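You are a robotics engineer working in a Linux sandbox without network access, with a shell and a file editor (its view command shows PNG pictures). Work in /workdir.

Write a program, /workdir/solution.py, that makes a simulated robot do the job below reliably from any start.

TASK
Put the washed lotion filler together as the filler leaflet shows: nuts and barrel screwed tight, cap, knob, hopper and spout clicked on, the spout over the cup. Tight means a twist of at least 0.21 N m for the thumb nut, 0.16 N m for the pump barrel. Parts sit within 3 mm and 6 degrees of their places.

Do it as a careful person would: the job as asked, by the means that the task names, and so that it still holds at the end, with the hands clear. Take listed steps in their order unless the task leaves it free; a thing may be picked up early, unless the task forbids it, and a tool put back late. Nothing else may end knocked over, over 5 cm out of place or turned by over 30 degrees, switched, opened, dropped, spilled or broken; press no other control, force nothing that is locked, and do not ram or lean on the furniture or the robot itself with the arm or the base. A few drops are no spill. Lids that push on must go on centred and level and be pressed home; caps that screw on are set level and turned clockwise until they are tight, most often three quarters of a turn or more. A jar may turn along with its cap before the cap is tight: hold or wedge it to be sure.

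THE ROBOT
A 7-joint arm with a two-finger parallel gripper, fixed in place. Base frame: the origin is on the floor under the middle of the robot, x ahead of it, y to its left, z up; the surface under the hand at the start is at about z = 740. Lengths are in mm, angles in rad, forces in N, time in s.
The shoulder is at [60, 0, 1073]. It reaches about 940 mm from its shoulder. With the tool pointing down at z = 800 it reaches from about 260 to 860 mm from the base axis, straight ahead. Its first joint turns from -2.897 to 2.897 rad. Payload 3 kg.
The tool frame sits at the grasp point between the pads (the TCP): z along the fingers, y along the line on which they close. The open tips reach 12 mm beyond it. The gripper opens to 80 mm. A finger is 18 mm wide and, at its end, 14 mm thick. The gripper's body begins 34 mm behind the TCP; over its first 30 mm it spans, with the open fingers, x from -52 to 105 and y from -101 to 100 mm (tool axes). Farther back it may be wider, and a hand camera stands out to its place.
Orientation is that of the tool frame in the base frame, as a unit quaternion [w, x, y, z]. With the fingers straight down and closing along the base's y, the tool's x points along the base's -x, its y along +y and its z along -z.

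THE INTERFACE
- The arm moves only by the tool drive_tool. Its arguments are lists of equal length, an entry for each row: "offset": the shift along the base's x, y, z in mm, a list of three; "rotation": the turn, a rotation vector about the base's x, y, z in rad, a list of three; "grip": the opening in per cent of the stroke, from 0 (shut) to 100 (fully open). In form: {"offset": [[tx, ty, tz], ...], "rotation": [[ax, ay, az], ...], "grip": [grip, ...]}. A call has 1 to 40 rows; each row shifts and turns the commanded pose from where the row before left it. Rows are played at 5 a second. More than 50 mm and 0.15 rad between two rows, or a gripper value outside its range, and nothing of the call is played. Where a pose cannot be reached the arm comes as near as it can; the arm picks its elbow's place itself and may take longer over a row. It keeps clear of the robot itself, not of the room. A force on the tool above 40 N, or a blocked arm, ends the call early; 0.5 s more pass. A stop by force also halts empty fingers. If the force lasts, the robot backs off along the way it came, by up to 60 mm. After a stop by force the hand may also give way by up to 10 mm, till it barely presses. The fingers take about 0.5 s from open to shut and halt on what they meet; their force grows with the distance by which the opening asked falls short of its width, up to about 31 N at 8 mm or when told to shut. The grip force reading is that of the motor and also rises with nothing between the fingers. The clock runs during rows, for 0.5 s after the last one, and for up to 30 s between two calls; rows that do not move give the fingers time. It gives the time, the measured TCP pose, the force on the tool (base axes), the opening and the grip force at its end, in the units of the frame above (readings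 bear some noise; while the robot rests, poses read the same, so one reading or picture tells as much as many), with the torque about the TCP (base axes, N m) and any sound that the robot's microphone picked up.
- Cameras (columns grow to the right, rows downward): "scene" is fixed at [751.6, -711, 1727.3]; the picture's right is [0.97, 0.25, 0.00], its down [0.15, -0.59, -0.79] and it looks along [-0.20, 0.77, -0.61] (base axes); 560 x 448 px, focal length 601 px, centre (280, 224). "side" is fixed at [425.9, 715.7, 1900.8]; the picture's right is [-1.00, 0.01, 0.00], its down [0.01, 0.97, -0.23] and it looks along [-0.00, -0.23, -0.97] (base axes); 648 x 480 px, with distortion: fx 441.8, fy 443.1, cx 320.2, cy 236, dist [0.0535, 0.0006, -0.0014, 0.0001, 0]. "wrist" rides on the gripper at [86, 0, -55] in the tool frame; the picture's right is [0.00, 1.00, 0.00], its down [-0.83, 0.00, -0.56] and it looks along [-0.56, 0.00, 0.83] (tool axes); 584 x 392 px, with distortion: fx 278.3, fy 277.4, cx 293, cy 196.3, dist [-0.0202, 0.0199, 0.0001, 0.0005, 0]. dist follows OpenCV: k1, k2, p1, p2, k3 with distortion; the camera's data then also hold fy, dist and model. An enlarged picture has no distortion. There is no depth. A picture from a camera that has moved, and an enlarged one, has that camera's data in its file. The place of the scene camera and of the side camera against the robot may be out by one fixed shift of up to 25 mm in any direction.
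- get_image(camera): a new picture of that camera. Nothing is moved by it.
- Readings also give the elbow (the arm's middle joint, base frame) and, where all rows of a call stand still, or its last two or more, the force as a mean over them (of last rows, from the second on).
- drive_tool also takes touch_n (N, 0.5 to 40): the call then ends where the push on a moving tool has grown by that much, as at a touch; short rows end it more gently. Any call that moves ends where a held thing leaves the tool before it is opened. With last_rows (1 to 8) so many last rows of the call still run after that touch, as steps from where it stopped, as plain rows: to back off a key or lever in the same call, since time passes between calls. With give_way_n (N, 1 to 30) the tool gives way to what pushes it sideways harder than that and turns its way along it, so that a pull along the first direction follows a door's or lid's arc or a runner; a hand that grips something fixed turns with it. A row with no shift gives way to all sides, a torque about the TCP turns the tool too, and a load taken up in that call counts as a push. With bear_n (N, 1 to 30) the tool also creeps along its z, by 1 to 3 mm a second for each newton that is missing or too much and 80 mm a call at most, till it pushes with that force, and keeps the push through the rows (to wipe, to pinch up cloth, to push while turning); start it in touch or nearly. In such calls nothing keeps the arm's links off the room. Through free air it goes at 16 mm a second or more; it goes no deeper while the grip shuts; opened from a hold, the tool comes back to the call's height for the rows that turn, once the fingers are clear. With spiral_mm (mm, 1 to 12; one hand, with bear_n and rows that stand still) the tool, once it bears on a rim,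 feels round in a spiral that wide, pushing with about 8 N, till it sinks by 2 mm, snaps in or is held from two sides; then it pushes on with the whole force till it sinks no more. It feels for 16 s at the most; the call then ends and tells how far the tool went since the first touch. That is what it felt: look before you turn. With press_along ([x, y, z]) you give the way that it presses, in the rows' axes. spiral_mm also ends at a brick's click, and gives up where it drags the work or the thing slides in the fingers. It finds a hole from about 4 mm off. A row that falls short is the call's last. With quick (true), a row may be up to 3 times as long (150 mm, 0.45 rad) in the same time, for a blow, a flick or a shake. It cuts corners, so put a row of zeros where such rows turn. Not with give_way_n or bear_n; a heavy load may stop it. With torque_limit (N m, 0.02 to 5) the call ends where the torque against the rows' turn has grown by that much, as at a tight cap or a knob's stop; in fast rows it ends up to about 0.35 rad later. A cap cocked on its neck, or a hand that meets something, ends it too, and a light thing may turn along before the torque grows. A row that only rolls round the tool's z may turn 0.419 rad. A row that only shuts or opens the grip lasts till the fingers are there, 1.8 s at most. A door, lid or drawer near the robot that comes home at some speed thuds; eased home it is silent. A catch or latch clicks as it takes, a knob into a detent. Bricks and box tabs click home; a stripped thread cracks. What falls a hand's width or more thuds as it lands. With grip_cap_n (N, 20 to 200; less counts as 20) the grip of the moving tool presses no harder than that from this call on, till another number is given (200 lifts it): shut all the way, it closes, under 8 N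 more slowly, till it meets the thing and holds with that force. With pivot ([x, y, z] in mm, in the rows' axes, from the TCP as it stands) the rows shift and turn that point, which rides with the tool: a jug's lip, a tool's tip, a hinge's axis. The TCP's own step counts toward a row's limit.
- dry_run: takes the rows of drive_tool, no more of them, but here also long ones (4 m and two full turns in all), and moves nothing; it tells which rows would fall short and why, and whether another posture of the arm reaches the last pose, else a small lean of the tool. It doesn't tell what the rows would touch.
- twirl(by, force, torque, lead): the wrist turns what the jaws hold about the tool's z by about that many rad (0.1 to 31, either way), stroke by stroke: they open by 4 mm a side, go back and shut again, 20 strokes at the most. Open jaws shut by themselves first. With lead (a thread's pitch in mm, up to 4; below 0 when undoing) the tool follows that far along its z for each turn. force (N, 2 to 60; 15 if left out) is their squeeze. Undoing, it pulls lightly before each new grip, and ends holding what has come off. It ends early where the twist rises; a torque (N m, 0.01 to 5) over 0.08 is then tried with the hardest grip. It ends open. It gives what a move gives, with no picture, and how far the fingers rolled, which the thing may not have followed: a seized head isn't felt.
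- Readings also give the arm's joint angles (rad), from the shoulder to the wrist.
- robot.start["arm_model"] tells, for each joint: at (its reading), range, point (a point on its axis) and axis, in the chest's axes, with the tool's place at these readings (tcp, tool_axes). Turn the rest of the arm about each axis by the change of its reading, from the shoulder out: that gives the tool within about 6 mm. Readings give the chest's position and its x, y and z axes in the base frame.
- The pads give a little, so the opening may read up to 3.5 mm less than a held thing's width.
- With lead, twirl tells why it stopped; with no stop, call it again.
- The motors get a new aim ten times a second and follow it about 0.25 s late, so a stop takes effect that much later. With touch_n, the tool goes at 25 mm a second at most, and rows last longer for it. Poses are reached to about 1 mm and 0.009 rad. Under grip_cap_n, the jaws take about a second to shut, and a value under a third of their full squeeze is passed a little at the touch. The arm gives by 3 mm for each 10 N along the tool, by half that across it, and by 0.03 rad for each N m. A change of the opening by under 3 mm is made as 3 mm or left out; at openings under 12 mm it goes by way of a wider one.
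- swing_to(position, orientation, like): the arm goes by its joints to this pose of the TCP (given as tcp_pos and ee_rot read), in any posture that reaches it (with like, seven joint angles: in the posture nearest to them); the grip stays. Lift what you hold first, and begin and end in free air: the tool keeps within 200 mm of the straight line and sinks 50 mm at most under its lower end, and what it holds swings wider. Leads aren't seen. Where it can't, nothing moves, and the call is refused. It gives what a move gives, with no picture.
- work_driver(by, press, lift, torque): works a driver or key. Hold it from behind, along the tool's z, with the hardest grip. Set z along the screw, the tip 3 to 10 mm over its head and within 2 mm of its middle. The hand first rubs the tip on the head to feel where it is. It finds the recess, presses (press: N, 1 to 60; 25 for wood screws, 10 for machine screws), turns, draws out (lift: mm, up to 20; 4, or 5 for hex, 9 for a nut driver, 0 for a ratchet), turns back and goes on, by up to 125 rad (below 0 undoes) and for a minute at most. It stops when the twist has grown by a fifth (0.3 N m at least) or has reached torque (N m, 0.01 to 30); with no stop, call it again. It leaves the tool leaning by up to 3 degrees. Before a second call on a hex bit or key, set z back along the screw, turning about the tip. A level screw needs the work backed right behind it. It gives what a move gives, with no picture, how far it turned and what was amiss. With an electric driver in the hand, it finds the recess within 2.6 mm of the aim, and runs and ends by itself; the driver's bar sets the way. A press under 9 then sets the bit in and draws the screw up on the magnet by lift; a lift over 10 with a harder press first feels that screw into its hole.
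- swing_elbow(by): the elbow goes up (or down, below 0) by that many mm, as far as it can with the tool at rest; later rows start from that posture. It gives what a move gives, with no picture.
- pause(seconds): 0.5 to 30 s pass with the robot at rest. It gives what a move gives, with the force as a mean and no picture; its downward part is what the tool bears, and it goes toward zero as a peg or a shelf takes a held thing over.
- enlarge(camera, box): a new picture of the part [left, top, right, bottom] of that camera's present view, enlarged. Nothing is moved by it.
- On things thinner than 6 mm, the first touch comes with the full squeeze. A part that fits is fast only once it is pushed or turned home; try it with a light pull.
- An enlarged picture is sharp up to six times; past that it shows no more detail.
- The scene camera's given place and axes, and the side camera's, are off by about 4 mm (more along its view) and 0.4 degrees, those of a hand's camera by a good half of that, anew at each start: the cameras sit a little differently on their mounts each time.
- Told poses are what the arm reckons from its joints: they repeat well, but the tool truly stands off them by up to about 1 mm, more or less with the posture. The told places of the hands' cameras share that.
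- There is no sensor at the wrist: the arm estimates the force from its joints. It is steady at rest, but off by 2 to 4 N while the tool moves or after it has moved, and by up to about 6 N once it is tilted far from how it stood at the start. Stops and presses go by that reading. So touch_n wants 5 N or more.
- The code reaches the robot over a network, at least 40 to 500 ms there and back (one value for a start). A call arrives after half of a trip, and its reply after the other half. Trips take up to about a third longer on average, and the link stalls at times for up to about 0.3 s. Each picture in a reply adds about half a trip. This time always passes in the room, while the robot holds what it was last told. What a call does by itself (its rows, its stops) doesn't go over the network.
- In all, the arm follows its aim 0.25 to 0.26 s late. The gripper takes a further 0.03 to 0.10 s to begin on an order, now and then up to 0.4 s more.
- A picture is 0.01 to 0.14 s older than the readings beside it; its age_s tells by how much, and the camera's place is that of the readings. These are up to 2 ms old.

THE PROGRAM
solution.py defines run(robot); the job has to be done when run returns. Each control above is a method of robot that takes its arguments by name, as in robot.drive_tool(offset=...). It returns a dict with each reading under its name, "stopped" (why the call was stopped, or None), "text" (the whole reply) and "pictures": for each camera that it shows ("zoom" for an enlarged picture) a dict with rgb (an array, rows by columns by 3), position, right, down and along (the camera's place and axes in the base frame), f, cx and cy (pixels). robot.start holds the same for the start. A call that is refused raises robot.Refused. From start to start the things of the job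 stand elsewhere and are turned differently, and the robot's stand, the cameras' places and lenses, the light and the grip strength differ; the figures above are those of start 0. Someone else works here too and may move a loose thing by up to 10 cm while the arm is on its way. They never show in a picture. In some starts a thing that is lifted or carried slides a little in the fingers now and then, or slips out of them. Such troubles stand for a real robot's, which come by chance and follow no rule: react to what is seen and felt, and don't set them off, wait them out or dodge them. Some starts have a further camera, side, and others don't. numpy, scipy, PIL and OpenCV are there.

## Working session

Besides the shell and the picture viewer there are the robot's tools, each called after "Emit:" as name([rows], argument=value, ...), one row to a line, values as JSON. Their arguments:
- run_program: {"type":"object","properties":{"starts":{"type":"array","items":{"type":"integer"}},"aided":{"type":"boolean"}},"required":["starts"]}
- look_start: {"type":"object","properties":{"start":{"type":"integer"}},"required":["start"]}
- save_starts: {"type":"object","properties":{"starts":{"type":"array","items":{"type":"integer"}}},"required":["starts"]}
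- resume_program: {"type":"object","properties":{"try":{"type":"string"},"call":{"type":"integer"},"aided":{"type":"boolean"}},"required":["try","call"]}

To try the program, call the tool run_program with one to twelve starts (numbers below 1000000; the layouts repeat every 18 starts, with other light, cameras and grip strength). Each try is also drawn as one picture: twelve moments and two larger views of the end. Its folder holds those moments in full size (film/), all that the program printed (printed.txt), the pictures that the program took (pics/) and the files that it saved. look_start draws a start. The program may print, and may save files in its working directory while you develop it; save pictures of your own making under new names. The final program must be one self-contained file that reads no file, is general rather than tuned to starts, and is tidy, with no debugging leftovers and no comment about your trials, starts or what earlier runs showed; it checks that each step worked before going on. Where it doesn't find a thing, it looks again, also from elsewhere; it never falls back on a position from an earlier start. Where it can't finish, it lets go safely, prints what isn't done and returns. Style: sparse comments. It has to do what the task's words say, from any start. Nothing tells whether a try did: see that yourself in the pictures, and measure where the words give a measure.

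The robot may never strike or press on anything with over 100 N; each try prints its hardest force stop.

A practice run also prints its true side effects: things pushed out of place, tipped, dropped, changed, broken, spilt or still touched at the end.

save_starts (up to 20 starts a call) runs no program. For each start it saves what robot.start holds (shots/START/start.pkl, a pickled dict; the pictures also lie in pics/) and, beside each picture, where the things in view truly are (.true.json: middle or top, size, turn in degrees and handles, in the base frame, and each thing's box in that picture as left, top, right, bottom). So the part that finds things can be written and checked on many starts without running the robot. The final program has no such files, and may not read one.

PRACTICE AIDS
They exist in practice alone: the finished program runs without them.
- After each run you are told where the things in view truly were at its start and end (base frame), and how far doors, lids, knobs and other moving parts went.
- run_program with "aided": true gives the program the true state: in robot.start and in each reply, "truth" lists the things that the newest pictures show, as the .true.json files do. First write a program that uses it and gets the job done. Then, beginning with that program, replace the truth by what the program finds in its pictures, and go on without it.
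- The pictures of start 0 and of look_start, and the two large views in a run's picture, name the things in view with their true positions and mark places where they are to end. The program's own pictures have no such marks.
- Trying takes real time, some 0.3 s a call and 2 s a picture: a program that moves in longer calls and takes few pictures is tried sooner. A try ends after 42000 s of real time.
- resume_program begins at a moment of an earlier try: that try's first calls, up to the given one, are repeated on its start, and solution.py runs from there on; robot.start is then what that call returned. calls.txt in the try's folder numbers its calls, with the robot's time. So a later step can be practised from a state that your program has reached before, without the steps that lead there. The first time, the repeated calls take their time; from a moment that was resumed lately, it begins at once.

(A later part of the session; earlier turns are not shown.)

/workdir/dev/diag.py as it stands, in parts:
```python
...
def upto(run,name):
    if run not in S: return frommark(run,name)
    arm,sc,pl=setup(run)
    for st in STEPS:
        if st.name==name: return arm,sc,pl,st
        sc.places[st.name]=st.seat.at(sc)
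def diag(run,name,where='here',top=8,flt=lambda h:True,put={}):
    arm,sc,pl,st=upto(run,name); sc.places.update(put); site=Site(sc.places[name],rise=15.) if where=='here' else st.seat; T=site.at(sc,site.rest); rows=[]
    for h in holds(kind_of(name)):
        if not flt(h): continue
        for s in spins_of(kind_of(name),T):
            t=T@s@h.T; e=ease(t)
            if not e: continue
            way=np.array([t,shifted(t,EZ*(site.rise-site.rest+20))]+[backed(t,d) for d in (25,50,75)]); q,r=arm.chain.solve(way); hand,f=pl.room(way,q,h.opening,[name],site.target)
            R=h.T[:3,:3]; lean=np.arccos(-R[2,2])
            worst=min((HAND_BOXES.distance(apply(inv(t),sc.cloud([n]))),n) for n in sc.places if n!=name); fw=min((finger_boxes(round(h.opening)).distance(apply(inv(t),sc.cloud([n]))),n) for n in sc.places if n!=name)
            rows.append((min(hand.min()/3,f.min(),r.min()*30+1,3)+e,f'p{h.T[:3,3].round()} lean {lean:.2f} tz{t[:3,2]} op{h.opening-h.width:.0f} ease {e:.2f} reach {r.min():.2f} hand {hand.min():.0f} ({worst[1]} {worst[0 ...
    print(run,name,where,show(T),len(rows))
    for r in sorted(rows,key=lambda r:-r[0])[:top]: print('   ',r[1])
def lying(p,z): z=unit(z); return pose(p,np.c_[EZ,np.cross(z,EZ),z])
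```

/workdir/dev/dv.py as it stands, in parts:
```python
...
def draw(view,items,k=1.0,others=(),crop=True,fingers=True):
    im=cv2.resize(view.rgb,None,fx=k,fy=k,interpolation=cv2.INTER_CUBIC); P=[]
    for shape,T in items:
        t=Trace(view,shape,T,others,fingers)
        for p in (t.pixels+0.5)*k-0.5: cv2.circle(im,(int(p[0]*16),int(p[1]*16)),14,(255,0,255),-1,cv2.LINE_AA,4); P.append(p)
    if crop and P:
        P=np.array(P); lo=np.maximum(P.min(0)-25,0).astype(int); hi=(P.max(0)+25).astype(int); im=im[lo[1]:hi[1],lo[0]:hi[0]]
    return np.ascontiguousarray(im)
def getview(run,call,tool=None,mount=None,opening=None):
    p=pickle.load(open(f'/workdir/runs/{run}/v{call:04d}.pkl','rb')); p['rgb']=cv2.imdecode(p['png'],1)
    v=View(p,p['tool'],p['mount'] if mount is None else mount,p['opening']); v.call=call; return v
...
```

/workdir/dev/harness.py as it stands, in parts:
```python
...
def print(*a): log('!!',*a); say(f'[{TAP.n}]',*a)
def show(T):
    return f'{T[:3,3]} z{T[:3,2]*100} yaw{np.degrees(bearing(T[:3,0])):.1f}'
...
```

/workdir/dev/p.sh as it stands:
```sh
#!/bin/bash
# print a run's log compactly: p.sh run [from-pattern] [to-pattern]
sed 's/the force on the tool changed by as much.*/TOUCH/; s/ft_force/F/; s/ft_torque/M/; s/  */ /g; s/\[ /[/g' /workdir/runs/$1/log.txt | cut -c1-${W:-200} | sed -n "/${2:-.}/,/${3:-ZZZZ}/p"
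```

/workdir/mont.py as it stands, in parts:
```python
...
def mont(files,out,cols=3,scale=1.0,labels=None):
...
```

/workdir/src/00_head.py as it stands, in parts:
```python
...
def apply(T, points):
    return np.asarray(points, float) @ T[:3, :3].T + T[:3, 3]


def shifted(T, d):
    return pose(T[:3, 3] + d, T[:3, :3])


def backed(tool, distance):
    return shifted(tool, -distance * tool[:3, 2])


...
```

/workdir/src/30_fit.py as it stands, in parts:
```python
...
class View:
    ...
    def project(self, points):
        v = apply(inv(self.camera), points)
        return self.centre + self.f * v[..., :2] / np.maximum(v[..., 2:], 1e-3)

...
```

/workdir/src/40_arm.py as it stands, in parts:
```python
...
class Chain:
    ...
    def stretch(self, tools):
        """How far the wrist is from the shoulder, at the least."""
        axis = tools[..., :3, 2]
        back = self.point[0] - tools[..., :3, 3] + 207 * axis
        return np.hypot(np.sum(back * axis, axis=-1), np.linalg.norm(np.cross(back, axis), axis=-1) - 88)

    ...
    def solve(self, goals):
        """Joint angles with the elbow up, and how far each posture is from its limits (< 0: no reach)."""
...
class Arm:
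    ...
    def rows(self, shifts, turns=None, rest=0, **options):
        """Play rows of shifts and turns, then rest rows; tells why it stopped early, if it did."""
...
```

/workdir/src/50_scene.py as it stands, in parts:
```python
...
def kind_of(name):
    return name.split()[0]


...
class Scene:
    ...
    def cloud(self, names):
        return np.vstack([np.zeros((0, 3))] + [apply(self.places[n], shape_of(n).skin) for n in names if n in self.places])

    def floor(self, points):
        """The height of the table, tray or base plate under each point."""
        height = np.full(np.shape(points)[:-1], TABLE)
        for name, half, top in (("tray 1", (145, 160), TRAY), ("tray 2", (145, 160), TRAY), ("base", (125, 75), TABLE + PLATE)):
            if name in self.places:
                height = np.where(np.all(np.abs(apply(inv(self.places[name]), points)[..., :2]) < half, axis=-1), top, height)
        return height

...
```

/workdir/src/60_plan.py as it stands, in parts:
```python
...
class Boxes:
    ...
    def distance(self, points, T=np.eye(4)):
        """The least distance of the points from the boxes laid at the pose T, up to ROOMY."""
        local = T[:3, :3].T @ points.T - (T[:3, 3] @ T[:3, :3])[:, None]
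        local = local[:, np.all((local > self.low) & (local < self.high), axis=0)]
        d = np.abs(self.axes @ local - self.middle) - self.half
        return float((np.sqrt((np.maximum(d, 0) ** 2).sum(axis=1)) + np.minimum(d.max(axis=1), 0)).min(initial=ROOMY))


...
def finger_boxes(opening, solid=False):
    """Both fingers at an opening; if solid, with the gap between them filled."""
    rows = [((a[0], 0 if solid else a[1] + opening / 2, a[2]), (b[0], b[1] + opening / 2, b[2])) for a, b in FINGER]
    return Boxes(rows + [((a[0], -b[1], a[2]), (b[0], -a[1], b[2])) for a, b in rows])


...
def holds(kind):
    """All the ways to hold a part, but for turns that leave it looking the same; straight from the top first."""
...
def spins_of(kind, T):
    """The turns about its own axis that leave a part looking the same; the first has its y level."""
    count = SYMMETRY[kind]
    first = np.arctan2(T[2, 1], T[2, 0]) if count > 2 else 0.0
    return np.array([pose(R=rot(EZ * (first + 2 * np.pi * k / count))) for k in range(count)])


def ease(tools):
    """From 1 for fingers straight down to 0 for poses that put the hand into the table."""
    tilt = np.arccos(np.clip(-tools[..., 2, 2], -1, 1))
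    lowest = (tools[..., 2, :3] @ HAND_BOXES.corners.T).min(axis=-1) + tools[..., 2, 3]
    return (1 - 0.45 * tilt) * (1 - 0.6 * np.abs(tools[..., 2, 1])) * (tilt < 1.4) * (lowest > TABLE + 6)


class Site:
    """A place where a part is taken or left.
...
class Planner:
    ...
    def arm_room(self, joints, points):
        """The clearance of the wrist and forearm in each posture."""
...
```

```bash
cd /workdir
W=230 dev/p.sh 031_start47 "mark spout" | grep -v -E "trim|travel" | head -60; echo; W=230 dev/p.sh 031_start45 "mark spout" | grep -v -E "trim|travel" | head -40
```

```text
[622 1573s] == mark spout cpu 63
[622 1573s] plan spout merit 0.05 via cover [635.1 55.64 796.53] z[0. 0. 100.] yaw-62.2 (array([4.36, 0.44, 23.09]), 0.82, [12.0, 12.0], [0.12, 0.15])
[626 1589s] sight spout [645.71 -267.31 755.79] z[-84.27 -53.84 0.61] yaw-43.6 moved [-1.53 -0.31 -1.08] score 0.88 seen 0.94
[628 1592s] sight spout [645.72 -267.33 755.81] z[-84.3 -53.8 0.29] yaw-50.1 moved [0.02 -0.02 0.02] score 0.90 seen 0.89
[633 1602s] gripped spout 23.0 37.4 off [-0.54 -0.56 1.81] [-2.88 -2.88 4.01]
[635 1604s] in hand spout [1.05 0.01 0.32] [0.18 -0.05 -0.17] score 0.97 seen 0.55
[643 1624s] target cover [17. -25. 50.] [-75. -14. 50.] moved [-0.69 1.48 -0.14] yaw -92.23 score 0.86 seen 0.28
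[647 1633s] in hand spout [0.19 -0.05 -0.12] [0.13 0.11 0.47] score 0.96 seen 0.55
[651 1640s] sink gap 0.01 off [-0.12 -0.22] [-0.4 -2.6 2.1]
[657 1652s] plan spout merit 0.14 seat (array([4.36, -0.44, 23.09]), 0.82, [12.0, 12.0], [0.14])
[660 1659s] sight spout [634.12 55.91 794.8 ] z[-5.4 -5.68 99.69] yaw-62.9 moved [-0.08 -0.99 -2.81] score 0.96 seen 0.95
[662 1662s] sight spout [634.13 55.72 795.25] z[-5.31 -5.77 99.69] yaw-62.8 moved [0.01 -0.19 0.46] score 0.87 seen 0.96
[666 1669s] gripped spout 23.1 38.2 off [0.02 0.37 0.59] [0.2 -2.49 2.87]
[668 1671s] in hand spout [-0.72 -0.05 0.46] [-0.21 -0.56 -0.28] score 0.94 seen 0.87
[675 1684s] target cover [-4. -30. 20.] [-69. 10. 50.] moved [-0.97 -1.53 -0.59] yaw -92.23 score 0.90 seen 0.22
[679 1691s] in hand spout [-0.07 -0.01 0.03] [0.1 -0.05 -0.05] score 0.93 seen 0.86
[683 1698s] > drive_tool {'touch_n': 7} | F: [-2.1, -2.5, 2.7] opening: 23.1 stopped in row 5: TOUCH
[683 1698s] sink gap -0.04 off [0.32 -0.06] [-2.1 -2.5 2.7]
[692 1709s] > drive_tool {} | F: [-1.1, -2.2, 20.6] mean force: [-1.12, -2.21, 20.48] opening: 23.1 heard: snap
[692 1709s] pressed 1.1 [0.81 0.19 18.1 ] 'snap'
[697 1716s] confirm spout [0.1 0.16 0.05] [0.17 0. 0.22] score 0.95 seen 0.87
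[697 1716s] truth spout [600.0, 56.0, 827.0] [793.0, 861.0] yaw -92.0 tilt 0 
[697 1716s] == mark hopper cpu 72
[697 1716s] plan hopper merit 0.82 seat (array([0. , 0. , 103.55]), 0.2, [12.0, 12.0], [0.82])
[700 1722s] sight hopper [664.17 -107. 744.47] z[0. 0. 100.] yaw-15.1 moved [0.14 -2.51 -0.53] score 0.93 seen 1.00
[702 1725s] sight hopper [664.16 -106.87 744.85] z[0. 0. 100.] yaw-15.1 moved [-0.01 0.13 0.38] score 0.82 seen 1.00
[705 1730s] gripped hopper 57.5 38.3 off [0.55 0.67 0.61] [-0.42 -1.08 0.36]
[707 1732s] in hand hopper [-0.22 0.01 0.02] [-0.46 -0.29 -0.09] score 0.89 seen 0.99
[713 1747s] target cover [16. 25. 50.] [-75. 12. 50.] moved [2.28 0.56 0.64] yaw -92.23 score 0.92 seen 0.21
[717 1756s] in hand hopper [-0.06 -0. 0.1 ] [-0.21 -0.03 -0.04] score 0.88 seen 0.99
[721 1762s] > drive_tool {'touch_n': 7} | F: [0.4, -0.4, 0.2] opening: 57.5 stopped in row 5: TOUCH
[721 1762s] sink gap -0.64 off [0.22 0.15] [0.4 -0.4 0.2]
[730 1774s] > drive_tool {} | F: [3.7, 0.2, 14.9] mean force: [3.66, 0.33, 14.88] opening: 57.5 heard: snap
[730 1774s] pressed 0.9 [3.15 0.68 14.85] 'snap'
[735 1780s] confirm hopper [0.06 0.01 -0.73] [0.02 -0.05 0. ] score 0.97 seen 1.00
[735 1780s] == mark lid cpu 74
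[737 1784s] plan lid merit 0.97 seat (array([0., 0., 28.]), 0.0, [12.0, 12.0], [0.97])
[740 1792s] sight lid [537.44 -104.63 744.77] z[0. 0. 100.] yaw-65.7 moved [0.71 -2.09 -0.17] score 0.79 seen 1.00
[742 1795s] sight lid [537.4 -104.62 744.69] z[0. 0. 100.] yaw-65.7 moved [-0.04 0.01 -0.08] score 0.80 seen 1.00
[747 1804s] gripped lid 16.8 37.8 off [-0.13 0.31 -0.3 ] [-1.3 0.75 0.47]
[749 1806s] in hand lid [0.31 -0.03 -0.43] [0.1 -0.33 0. ] score 0.73 seen 0.67
[755 1816s] target hopper [-43. 63. 20.] [50. 4. 50.] moved [-0.06 0.04 -0.28] yaw -92.23 score 0.96 seen 0.82
[759 1822s] in hand lid [0.16 0. -0.1 ] [0.08 -0.22 0. ] score 0.80 seen 0.67
[763 1828s] sink gap -0.10 off [0.99 -0.06] [-2.3 -2.3 6. ]
[770 1837s] pressed 0.1 [1.88 0.03 12.1 ] ''
[772 1840s] > drive_tool {} | F: [-0.5, -1.6, 3.1] mean force: [-0.7, -1.66, 2.78] opening: 16.8 heard: pop
[773 1842s] > drive_tool {} | F: [-0.8, -0.6, 1.3] mean force: [-0.67, -0.74, 1.58] opening: 29.9 heard: snap
[775 1844s] confirm lid [-0.15 0.95 0.01] [-0.08 -0.17 -0. ] score 0.88 seen 0.87
[775 1844s] truth lid [640.0, 165.0, 911.0] [896.0, 926.0] yaw -153.0 tilt 0 

[589 1443s] == mark spout cpu 63
[592 1448s] plan spout merit 0.04 via None [555.01 270.13 756.99] z[100. -0. -0.] yaw90.0 (array([-7.96, -0.8 , 19.01]), 1.57, [12.0, 12.0], [0.34, 0.1, 0.17])
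[595 1459s] sight spout [629.68 299.48 756.19] z[69.53 71.87 0. ] yaw135.9 moved [0.33 -0.19 -0.69] score 0.91 seen 1.00
[597 1462s] sight spout [629.62 299.42 756.15] z[69.5 71.9 0. ] yaw136.0 moved [-0.06 -0.06 -0.04] score 0.91 seen 0.93
[602 1472s] gripped spout 23.2 26.5 off [-0.02 -0.2 -0.9 ] [-1.29 -0.03 -0.17]
[604 1474s] in hand spout [-0.07 0.01 0.08] [0.33 0.59 -0.33] score 0.88 seen 0.66
[606 1476s] in hand spout [-0.03 0.01 0.03] [0.02 -0.01 0.01] score 0.91 seen 0.66
[611 1484s] > drive_tool {'touch_n': 7} | F: [-1.6, -0.4, 1.1] opening: 23.2 stopped in row 5: TOUCH
[611 1484s] sink gap -0.92 off [-0.19 0.27] [-1.6 -0.4 1.1]
[617 1494s] plan spout merit 0.05 via cover [369.78 419.49 796.15] z[0. 0. 100.] yaw14.6 (array([-5.32, 0.53, 21.72]), 1.1, [12.0, 12.0], [0.1, 0.17])
[620 1504s] sight spout [553.15 272.96 756.57] z[100. -0.61 0. ] yaw89.7 moved [-1.67 2.56 0.5 ] score 0.89 seen 1.00
[622 1508s] sight spout [553.16 272.93 756.6 ] z[100. -0.61 0. ] yaw89.6 moved [0.01 -0.03 0.03] score 0.86 seen 1.00
[625 1514s] gripped spout 23.2 26.4 off [-0.39 -0.67 -0.99] [-0.25 0.91 0. ]
[627 1516s] in hand spout [-0.09 -0.05 0.26] [-0.54 -0.32 -0.2 ] score 0.89 seen 0.92
[635 1538s] target cover [-23. -44. 20.] [-11. 69. 20.] moved [-1.26 -0.07 -1.05] yaw -135.36 score 0.81 seen 0.19
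[639 1547s] in hand spout [-0.04 0.04 -0.01] [-0.12 -0.15 -0.1 ] score 0.94 seen 0.91
[641 1550s] sink gap -0.14 off [-0.27 -0.09] [-0.5 3.2 -0.5]
[646 1563s] plan spout merit 0.18 seat (array([0. , -30.31, 59.62]), 0.6, [12.0, 12.0], [0.18])
[648 1568s] sight spout [367.91 417.97 793.28] z[2.87 -4.21 99.87] yaw15.2 moved [-0.55 -1.15 -0.48] score 0.86 seen 0.93
[650 1571s] sight spout [367.65 418.1 793.44] z[3.39 -5.31 99.8 ] yaw15.2 moved [-0.26 0.13 0.16] score 0.90 seen 0.96
[654 1578s] gripped spout 8.8 26.4 off [0.35 -0.13 -0.21] [-0.41 1.48 -0.38]
[656 1580s] in hand spout [-0.53 -0.12 0.03] [0.74 1.84 0.8 ] score 0.93 seen 0.72
[664 1600s] target cover [-50. -7. 20.] [-29. -71. 50.] moved [0.77 0.02 -0.13] yaw -135.36 score 0.88 seen 0.22
[668 1607s] in hand spout [-0.27 0.05 0.08] [-0.17 0.26 -0.16] score 0.90 seen 0.72
[673 1615s] > drive_tool {'touch_n': 7} | F: [-1.0, 0.1, 0.9] opening: 8.8 stopped in row 6: TOUCH
[673 1615s] sink gap -0.33 off [0.08 0.75] [-1. 0.1 0.9]
[688 1634s] pressed 3.7 [-1.25 -0.81 29.58] ''
[693 1640s] confirm spout [0.47 -0.48 0.44] [2.54 -0.55 0.5 ] score 0.94 seen 0.91
[693 1640s] truth spout [342.0, 444.0, 826.0] [788.0, 864.0] yaw -135.0 tilt 5 
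[693 1640s] !! spout: there is no room to press the spout
[720 1676s] survey: stray [] missing []
[720 1676s] !! spout: there is no room to press the spout
[747 1713s] survey: stray [] missing []
[747 1713s] !! spout: there is no room to press the spout
[774 1751s] survey: stray [] missing []
[774 1751s] !! spout: there is no room to press the spout
[801 1788s] survey: stray [] missing []
[801 1788s] !! spout: there is no room to press the spout
[828 1826s] survey: stray [] missing []
[828 1826s] !! spout: there is no room to press the spout
```

```bash
cd /workdir && W=230 dev/p.sh 031_start43 "mark cup" | grep -v -E "trim|travel" | head -30; echo; W=230 dev/p.sh 031_start39 "mark spout" | grep -v -E "trim|travel" | head -12;  echo; W=230 dev/p.sh 031_start52 "mark spout" | grep -v -E "trim|travel" | head -12; echo; W=230 dev/p.sh 031_start52 "mark gasket" "mark cover" | grep -v -E "trim|travel" | head -32
```

```text
[519 1346s] == mark cup cpu 49
[519 1346s] plan cup merit 0.96 seat (array([0., 0., 19.]), 0.0, [12.0, 12.0], [0.96])
[522 1354s] sight cup [454.79 260.61 744.47] z[0. 0. 100.] yaw-106.9 moved [1.64 -0.89 -0.49] score 0.96 seen 1.00
[524 1357s] sight cup [454.78 260.6 744.36] z[0. 0. 100.] yaw-106.9 moved [-0.01 -0.01 -0.11] score 0.94 seen 1.00
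[529 1366s] gripped cup 50.0 30.2 off [0.03 -0.53 -0.17] [0.43 0.16 1.1 ]
[531 1368s] in hand cup [-0.07 0.02 -0.03] [0.44 -0.22 0. ] score 0.88 seen 0.84
[537 1379s] > drive_tool {} | F: [0.4, 0.8, 0.3] opening: 0.0 heard: thud stopped in row 4: the held thing left the tool; the commanded pose is now the measured one
[537 1379s] !! cup: the cup slipped out of the fingers
[563 1414s] doubtful cup 0.38 0.60 [-237.99 660.57 762. ] z[0. 0. -100.] yaw-140.5
[563 1414s] survey: stray ['cup'] missing [] cup [-237.99 660.57 762. ] z[0. 0. -100.] yaw-140.5
[565 1426s] plan cup merit 0.00 seat None
[565 1426s] !! cup: there is no hold on the cup
[591 1458s] survey: stray [] missing []
[593 1467s] plan cup merit 0.00 seat None
[593 1467s] !! cup: there is no hold on the cup
[619 1500s] survey: stray [] missing []
[621 1509s] plan cup merit 0.00 seat None
[621 1509s] !! cup: there is no hold on the cup
[647 1541s] doubtful cup 0.40 0.58 [-237.89 660.59 762. ] z[0. 0. -100.] yaw-140.5
[647 1541s] survey: stray ['cup'] missing [] cup [-237.89 660.59 762. ] z[0. 0. -100.] yaw-140.5
[649 1554s] plan cup merit 0.00 seat None
[649 1554s] !! cup: there is no hold on the cup
[675 1587s] survey: stray [] missing []
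[677 1596s] plan cup merit 0.00 seat None
[677 1596s] !! cup: there is no hold on the cup
[703 1628s] survey: stray [] missing []
[705 1637s] plan cup merit 0.00 seat None
[705 1637s] !! cup: there is no hold on the cup
[705 1637s] !! Stopped: gave up on the cup. Not done: cup, spout, hopper, lid.

[672 1783s] == mark spout cpu 75
[672 1783s] plan spout merit 0.00 seat None
[672 1783s] !! spout: there is no hold on the spout
[698 1821s] survey: stray [] missing []
[700 1832s] plan spout merit 0.00 seat None
[700 1832s] !! spout: there is no hold on the spout
[726 1866s] survey: stray [] missing []
[728 1878s] plan spout merit 0.00 seat None
[728 1878s] !! spout: there is no hold on the spout
[754 1912s] survey: stray [] missing []
[756 1924s] plan spout merit 0.00 seat None
[756 1924s] !! spout: there is no hold on the spout

[651 1606s] == mark spout cpu 61
[651 1606s] plan spout merit 0.00 seat None
[651 1606s] !! spout: there is no hold on the spout
[678 1642s] survey: stray [] missing []
[680 1653s] plan spout merit 0.00 seat None
[680 1653s] !! spout: there is no hold on the spout
[706 1685s] survey: stray [] missing []
[708 1696s] plan spout merit 0.00 seat None
[708 1696s] !! spout: there is no hold on the spout
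[734 1729s] survey: stray [] missing []
[736 1740s] plan spout merit 0.00 seat None
[736 1740s] !! spout: there is no hold on the spout

[125 221s] == mark gasket cpu 30
[125 221s] plan gasket merit 0.92 seat (array([0., 0., 9.]), 0.0, [12.0, 12.0], [0.92])
[129 231s] sight gasket [55.04 652.18 752.33] z[0. 0. 100.] yaw-39.5 moved [0.13 1.24 -0.48] score 1.00 seen 0.79
[131 234s] sight gasket [55.11 652.26 752.55] z[0. 0. 100.] yaw-39.5 moved [0.07 0.08 0.22] score 0.98 seen 0.79
[136 242s] gripped gasket 49.5 44.0 off [0.19 -0.53 0.15] [0.11 0.83 1.49]
[138 244s] in hand gasket [0.2 -0.07 -0.16] [-0.02 0.18 -0.11] score 0.97 seen 0.57
[144 254s] target base [75. 15. 20.] [-16. -47. 20.] moved [0.32 0.03 -0. ] yaw -55.05 score 0.89 seen 0.37
[146 256s] in hand gasket [-0.02 0.02 0.02] [0.03 0.03 -0.01] score 0.96 seen 0.57
[149 261s] sink gap 1.82 off [-0.07 -0.24] [-0.3 1.1 2.8]
[150 262s] sink gap 0.02 off [-0.07 -0.14] [0.3 1.4 3.1]
[154 267s] confirm gasket [-1.54 -0.69 4.14] [-0.01 -0.09 -0.5 ] score 0.69 seen 0.58
[154 267s] truth gasket [377.0, 514.0, 789.0] [779.0, 798.0] yaw -55.0 tilt 4 
[154 267s] !! gasket: the gasket does not sit in its place
[181 304s] survey: stray [] missing []
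[183 318s] plan gasket merit 0.81 seat (array([0., 0., 9.]), 0.0, [12.0, 12.0], [0.81])
[186 328s] sight gasket [375.74 515.06 785.51] z[-3.31 5.44 99.8 ] yaw124.8 moved [0. 0.63 0.02] score 0.99 seen 0.69
[188 331s] sight gasket [375.84 515.05 785.83] z[-3.53 5.64 99.78] yaw124.8 moved [0.09 -0.01 0.32] score 0.98 seen 0.68
[193 339s] gripped gasket 49.5 43.9 off [-0.44 0.17 -0.75] [0.2 0.26 1.41]
[195 341s] in hand gasket [0.03 -0.05 0.15] [0.06 -0.08 0.01] score 0.97 seen 0.56
[201 348s] target base [75. 16. 20.] [-16. -48. 20.] moved [0.15 -0.14 -0.11] yaw -55.06 score 0.88 seen 0.35
[203 350s] in hand gasket [-0. 0.02 0.02] [0.07 0.05 -0.01] score 0.94 seen 0.56
[207 357s] sink gap -0.68 off [0.46 0.37] [-0.8 0.1 -0.1]
[211 362s] confirm gasket [0.18 0.34 -0.39] [-0.02 -0.06 0.23] score 0.99 seen 0.63
[211 362s] truth gasket [378.0, 515.0, 781.0] [779.0, 783.0] yaw -55.0 tilt 0 
[211 362s] == mark cover cpu 42
```

```bash
cd /workdir && grep -l "held thing left" runs/0[23]*/log.txt; grep -c "held thing left" runs/029*/log.txt runs/031*/log.txt | tr '\n' ' '; W=130 python3 dev/brief.py 029 031 | grep -E "####|in hand|sight|HEARD|slipped" | awk '/####/{print; c=0; next} c++<5' | cut -c1-140
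```

```text
runs/031_start43/log.txt
runs/029_start18/log.txt:0 runs/029_start19/log.txt:0 runs/029_start20/log.txt:0 runs/029_start21/log.txt:0 runs/031_start37/log.txt:0 runs/031_start39/log.txt:0 runs/031_start40/log.txt:0 runs/031_start43/log.txt:1 runs/031_start44/log.txt:0 runs/031_start45/log.txt:0 runs/031_start46/log.txt:0 runs/031_start47/log.txt:0 runs/031_start48/log.txt:0 runs/031_start49/log.txt:0 runs/031_start50/log.txt:0 runs/031_start52/log.txt:0 ##### 029_start18 layout 0
 99 valve 2: sight valve 2 [-34.9 632.48 744.97] z[0. 0. 100.] yaw69.0 moved [-0. 0. -0.] score 0.46 seen 1.00
##### 029_start19 layout 1
 512 barrel: sight barrel [118.35 785.81 763.5 ] z[100. 0.74 0. ] yaw90.4 moved [-93.75 1.72 0.68] score 0.15 seen 1.00
##### 029_start20 layout 2
 693 spout: sight spout [402.9 381.83 796.43] z[2.3 -4.19 99.89] yaw101.5 moved [-0.13 2.7 0.11] score 0.52 seen 1.00
##### 029_start21 layout 3
##### 031_start37 layout 1
##### 031_start39 layout 3
 94 valve 2: sight valve 2 [9.11 682.49 745.62] z[0. 0. 100.] yaw67.4 moved [0. -0. 0.01] score 0.47 seen 1.00
 433 barrel: sight barrel [49.14 636.3 763.74] z[99.86 -5.22 -0. ] yaw87.0 moved [0.19 0.76 -0.92] score 0.34 seen 1.00
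 653 cup: in hand cup [-0.78 -0.02 -0.8 ] [-0.03 4.11 0. ] score 0.78 seen 0.95
##### 031_start40 layout 4
 385 barrel: sight barrel [58.68 616.01 763.07] z[100. 0.48 0. ] yaw90.3 moved [0.83 4.67 -1.3 ] score 0.94 seen 1.00
 588 spout: sight spout [733.8 155.52 751.44] z[-73.77 -66.96 8.64] yaw-98.2 moved [1.53 -0.09 -5.5 ] score 0.84 seen 1.00
 737 spout: HEARD  pop
##### 031_start43 layout 7
 171 cover: in hand cover [0.17 0.02 3.53] [-0.05 -0.01 0.26] score 0.86 seen 0.57
 431 cap: in hand cap [0.28 -0.07 1.83] [0.09 0.25 -0. ] score 0.91 seen 0.84
 537 cup: HEARD  thud stopped in row 4: the held thing left the tool; the co
 537 cup: !! cup: the cup slipped out of the fingers
##### 031_start44 layout 8
 541 spout: in hand spout [-1.09 -0.78 -2.1 ] [-0.95 10.16 -1.2 ] score 0.89 seen 0.62
##### 031_start45 layout 9
##### 031_start46 layout 10
##### 031_start47 layout 11
 187 nut 1: sight nut 1 [425.41 306.61 745.41] z[0. 0. 100.] yaw-158.1 moved [-0.02 -0.01 0.05] score 0.50 seen 1.00
 772 lid: HEARD  pop
##### 031_start48 layout 12
##### 031_start49 layout 13
 362 barrel: sight barrel [544.75 332.39 764.37] z[98.01 19.84 0. ] yaw-78.6 moved [1.28 -4.22 0.67] score 0.86 seen 0.98
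##### 031_start50 layout 14
 139 gasket: in hand gasket [0.11 0.01 3.32] [-0.06 0.07 -0.09] score 0.96 seen 0.57
 214 nut 1: in hand nut 1 [0.24 0.26 -0.91] [0.48 -4.68 0.02] score 0.90 seen 0.80
 694 nut 1: in hand nut 1 [0.91 -0.51 1.78] [-1.64 -7.71 -0.08] score 0.73 seen 0.81
##### 031_start52 layout 16
 644 cup: in hand cup [-0.42 -0.02 1.03] [-0.21 -4.1 0. ] score 0.84 seen 0.81
```

View /workdir/runs/031_start43/film.png

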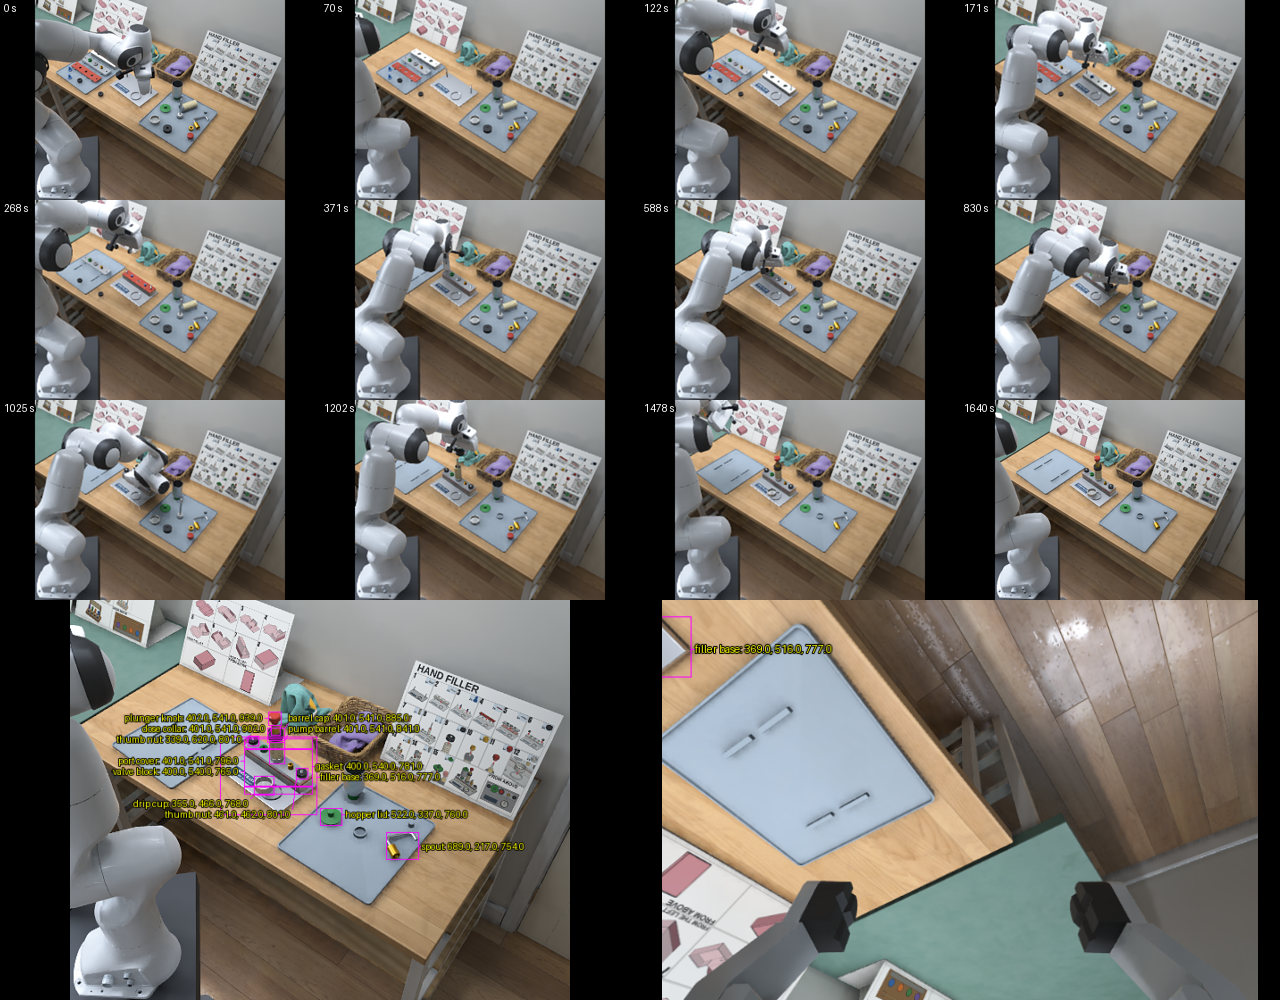

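```bash
cd /workdir && export OMP_NUM_THREADS=1 && cat dev/topview.py | head -30; python3 - <<'EOF'
s=open('dev/diag.py').read()
i=s.index('def diag(')
j=s.index('def lying')
s=s[:i]+'''def diag(run,name,where='here',top=8,flt=lambda h:True,put={}):
    arm,sc,pl,st=upto(run,name); sc.places.update(put); site=Site(sc.places[name],rise=15.) if where=='here' else st.seat if where=='seat' else where; T=site.at(sc,site.rest); rows=[]
    clouds={n:sc.cloud([n]) for n in sc.places if n!=name}; clouds['fence']=sc.fence; allp=np.vstack(list(clouds.values()))
    for h in holds(kind_of(name)):
        if not flt(h): continue
        for s in spins_of(kind_of(name),T):
            t=T@s@h.T; e=ease(t)
            if not e: continue
            way=np.array([t,shifted(t,EZ*(site.rise-site.rest+20))]+[backed(t,d) for d in (25,50,75)]); q,r=arm.chain.solve(way); op=h.openings[-1][0]; fb=finger_boxes(round(op))
            hand=min((min(HAND_BOXES.distance(c,w) for w in way),n) for n,c in clouds.items()); fw=min((min(fb.distance(c,w) for w in way),n) for n,c in clouds.items())
            tips=apply(t,fb.corners); fl=3*(tips[:,2]-sc.floor(tips)).min(); low=apply(t,HAND_BOXES.corners)[:,2].min()-TRAY; ar=pl.arm_room(q,allp).min(); stretch=arm.chain.stretch(t)
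            rows.append((min(hand[0]/3,low/3,ar/3,fw[0]/.8,fl/.8,r.min()*30+1,(723-stretch)/3,3)+e*.5,f'p{h.T[:3,3].round()} w{h.width:.0f} tz{t[:3,2]} ease {e:.2f} reach {r.min():.2f} st {stretch:.0f} arm {ar:.0f} low {low:.0f} hand ({hand[1]} {hand[0]:.0f}) fing ({fw[1]} {fw[0]:.1f}) floor {fl:.1f}'))
    print(run,name,where,show(T),len(rows))
    for r in sorted(rows,key=lambda r:-r[0])[:top]: print('   ',r[1])
'''+s[j:]
open('dev/diag.py','w').write(s)
EOF
cat > /tmp/a.py <<'EOF'
exec(open('/workdir/dev/diag.py').read())
for run in ('031_start39','031_start52'):
    diag(run,'spout'); diag(run,'spout','seat',5)
    arm,sc,pl,st=upto(run,'spout'); print({n:apply(inv(sc.places['tray 2']),sc.places['spout'][:3,3]) for n in ['tray 2']},apply(inv(sc.places['tray 1']),sc.places['spout'][:3,3]), show(sc.places['base']))
EOF
python3 /tmp/a.py
```

```text
__name__='x'; exec(open('/workdir/dev/plantest.py').read())
def topview(sc,label='',k=0.62):
    im=np.full((int(1000*k),int(1050*k),3),255,np.uint8)
    px=lambda p:np.int32(np.c_[(p[...,0]+200)*k,(950-p[...,1])*k].round())
    for r in (400,560,700,800): cv2.circle(im,tuple(px(np.array([[60,0,0.]]))[0].tolist()),int(r*k),(225,225,225),1)
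    for p in px(sc.fence): cv2.circle(im,tuple(p.tolist()),1,(200,170,120),-1)
    for n,T in sc.places.items():
        P=apply(T,shape_of(n).skin); col={'barrel':(200,120,0),'spout':(220,0,0),'hopper':(0,150,0),'piston':(0,0,220)}.get(n,(110,110,110))
        for p in px(P): cv2.circle(im,tuple(p.tolist()),1,col,-1) if col!=(110,110,110) else im.__setitem__((min(max(p[1],0),im.shape[0]-1),min(max(p[0],0),im.shape[1]-1)),col)
        if n not in FIXTURES: cv2.putText(im,n[:3],tuple((px(T[None,:3,3])[0]+[6,-6]).tolist()),0,0.33,(0,0,0),1,cv2.LINE_AA)
    cv2.putText(im,label,(5,20),0,0.7,(0,0,0),2); return im
031_start39 spout here [773.29 182.   751.95] z[30.85 95.12  0.  ] yaw162.0 66
    p[ 8.  1. 19.] w24 tz[-0.05  0.01 -1.  ] ease 0.95 reach 0.55 st 675 arm 25 low 45 hand (barrel 25) fing (tray 2 -0.4) floor 10.9
    p[ 8.  1. 19.] w24 tz[-0.05  0.01 -1.  ] ease 0.95 reach -0.06 st 675 arm 25 low 45 hand (barrel 25) fing (tray 2 -0.4) floor 10.9
    p[  7. -19.  62.] w9 tz[-0.14  0.05 -0.99] ease 0.93 reach 0.28 st 701 arm 25 low 44 hand (barrel 25) fing (tray 2 1.0) floor -1.0
    p[  7. -19.  62.] w9 tz[-0.14  0.05 -0.99] ease 0.93 reach 0.28 st 701 arm 25 low 44 hand (barrel 25) fing (tray 2 1.0) floor -1.0
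    p[ 8.  1. 21.] w24 tz[-0.13 -0.24 -0.96] ease 0.85 reach 0.01 st 708 arm 25 low 38 hand (barrel 25) fing (tray 2 -1.0) floor 6.3
    p[  7. -21.  62.] w9 tz[ 0.14 -0.05 -0.99] ease 0.93 reach 0.70 st 654 arm 25 low 44 hand (barrel 25) fing (tray 2 0.4) floor -1.1
    p[  7. -21.  62.] w9 tz[ 0.14 -0.05 -0.99] ease 0.93 reach 0.70 st 654 arm 25 low 44 hand (barrel 25) fing (tray 2 0.4) floor -1.1
    p[ 8.  1. 17.] w24 tz[ 0.04  0.28 -0.96] ease 0.85 reach 0.19 st 648 arm 25 low 37 hand (barrel 25) fing (tray 2 -1.9) floor 6.1
031_start39 spout seat [472.49 469.83 794.03] z[  0.   0. 100.] yaw-42.4 346
    p[  0. -49.  59.] w9 tz[ 0.13  0.15 -0.98] ease 0.91 reach 0.54 st 450 arm 25 low 138 hand (cap 12) fing (cap 24.3) floor 265.9
    p[ -0. -49.  59.] w9 tz[ 0.13  0.15 -0.98] ease 0.91 reach 0.72 st 450 arm 25 low 136 hand (cap 12) fing (cap 24.3) floor 265.9
    p[  0. -49.  59.] w9 tz[ 0.22  0.24 -0.95] ease 0.85 reach 0.55 st 429 arm 25 low 135 hand (cap 17) fing (barrel 25.0) floor 264.1
    p[ -0. -49.  59.] w9 tz[ 0.22  0.24 -0.95] ease 0.85 reach 0.60 st 429 arm 25 low 122 hand (cap 17) fing (barrel 25.0) floor 264.1
    p[  0. -49.  59.] w9 tz[ 0.3   0.33 -0.9 ] ease 0.79 reach 0.46 st 412 arm 25 low 126 hand (cap 22) fing (cap 24.4) floor 263.1
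{'tray 2': array([-170.25,  -72.2 ,   11.76])} [799.74  81.01  11.68] [406.11 475.68 740.81] z[  0.   0. 100.] yaw-42.4
031_start52 spout here [652.13 129.14 751.97] z[50.89 86.08 -0.  ] yaw149.4 66
    p[ 8.  1. 19.] w24 tz[ 0. -0. -1.] ease 1.00 reach 1.02 st 542 arm 25 low 50 hand (barrel 25) fing (tray 2 -1.2) floor 8.8
    p[ 8.  1. 17.] w24 tz[ 0.14  0.24 -0.96] ease 0.87 reach 0.83 st 509 arm 25 low 34 hand (barrel 25) fing (tray 2 -1.5) floor 1.9
    p[ 8.  1. 17.] w24 tz[ 0.14  0.24 -0.96] ease 0.87 reach 0.13 st 509 arm 25 low 42 hand (barrel 25) fing (tray 2 -1.5) floor 1.9
    p[ 8.  1. 21.] w24 tz[-0.14 -0.23 -0.96] ease 0.88 reach 0.94 st 582 arm 25 low 43 hand (barrel 25) fing (tray 2 -1.6) floor 2.1
    p[ 7.  1. 23.] w24 tz[-0.23 -0.39 -0.89] ease 0.79 reach 0.82 st 616 arm 25 low 31 hand (barrel 25) fing (tray 2 -1.6) floor -2.1
    p[ 6.  1. 19.] w24 tz[ 0. -0. -1.] ease 1.00 reach 1.01 st 542 arm 25 low 48 hand (barrel 25) fing (tray 2 -3.2) floor 2.8
    p[ 6.  1. 21.] w24 tz[-0.14 -0.23 -0.96] ease 0.88 reach 0.94 st 582 arm 25 low 41 hand (barrel 25) fing (tray 2 -3.2) floor -3.7
    p[ 6.  1. 17.] w24 tz[ 0.14  0.24 -0.96] ease 0.87 reach 0.83 st 510 arm 25 low 32 hand (barrel 25) fing (tray 2 -3.5) floor -3.9
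031_start52 spout seat [407.48 471.33 794.78] z[  0.   0. 100.] yaw-55.1 346
    p[  0. -49.  59.] w9 tz[ 0.16  0.11 -0.98] ease 0.91 reach 0.61 st 415 arm 25 low 139 hand (cap 14) fing (barrel 25.0) floor 268.2
    p[ -0. -49.  59.] w9 tz[ 0.16  0.11 -0.98] ease 0.91 reach 0.61 st 415 arm 25 low 137 hand (cap 14) fing (barrel 25.0) floor 268.2
    p[  0. -49.  59.] w9 tz[ 0.27  0.19 -0.95] ease 0.85 reach 0.52 st 396 arm 25 low 135 hand (cap 19) fing (barrel 25.0) floor 266.3
    p[ -0. -49.  59.] w9 tz[ 0.27  0.19 -0.95] ease 0.85 reach 0.52 st 396 arm 25 low 123 hand (cap 19) fing (barrel 25.0) floor 266.3
    p[  0. -49.  59.] w9 tz[ 0.36  0.25 -0.9 ] ease 0.79 reach 0.47 st 380 arm 25 low 127 hand (cap 24) fing (barrel 25.0) floor 265.3
{'tray 2': array([173.45,   0.05,  11.78])} [792.76 -59.57  11.86] [344.42 493.28 740.1 ] z[  0.   0. 100.] yaw-55.1
```

```bash
cd /workdir && export OMP_NUM_THREADS=1 && cat > /tmp/a.py <<'EOF'
exec(open('/workdir/dev/diag.py').read())
ims=[]
for run in ('031_start39','031_start52'):
    arm,sc,pl,st=upto(run,'spout'); T=sc.places['spout']
    vs=[getview(run,int(os.path.basename(f)[1:5])) for f in sorted(glob.glob(f'/workdir/runs/{run}/v*.pkl'))[3:15]]
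    vs.sort(key=lambda v:np.linalg.norm(v.project(T[:3,3])-v.size/2))
    v=vs[0]; p=v.project(apply(T,SHAPES['spout'].middle)).astype(int)
    im=draw(v,[(SHAPES['spout'],T),(SHAPES['tray'],sc.places['tray 2'])],3,crop=False)
    lo=np.maximum(p*3-250,0); ims.append(im[lo[1]:lo[1]+500,lo[0]:lo[0]+500]); im=cv2.resize(v.rgb,None,fx=3,fy=3,interpolation=cv2.INTER_CUBIC); ims.append(im[lo[1]:lo[1]+500,lo[0]:lo[0]+500])
mont(ims,'/tmp/f.png',2,1.0,['39','','52',''])
EOF
python3 /tmp/a.py
```

```text
(no output)
```

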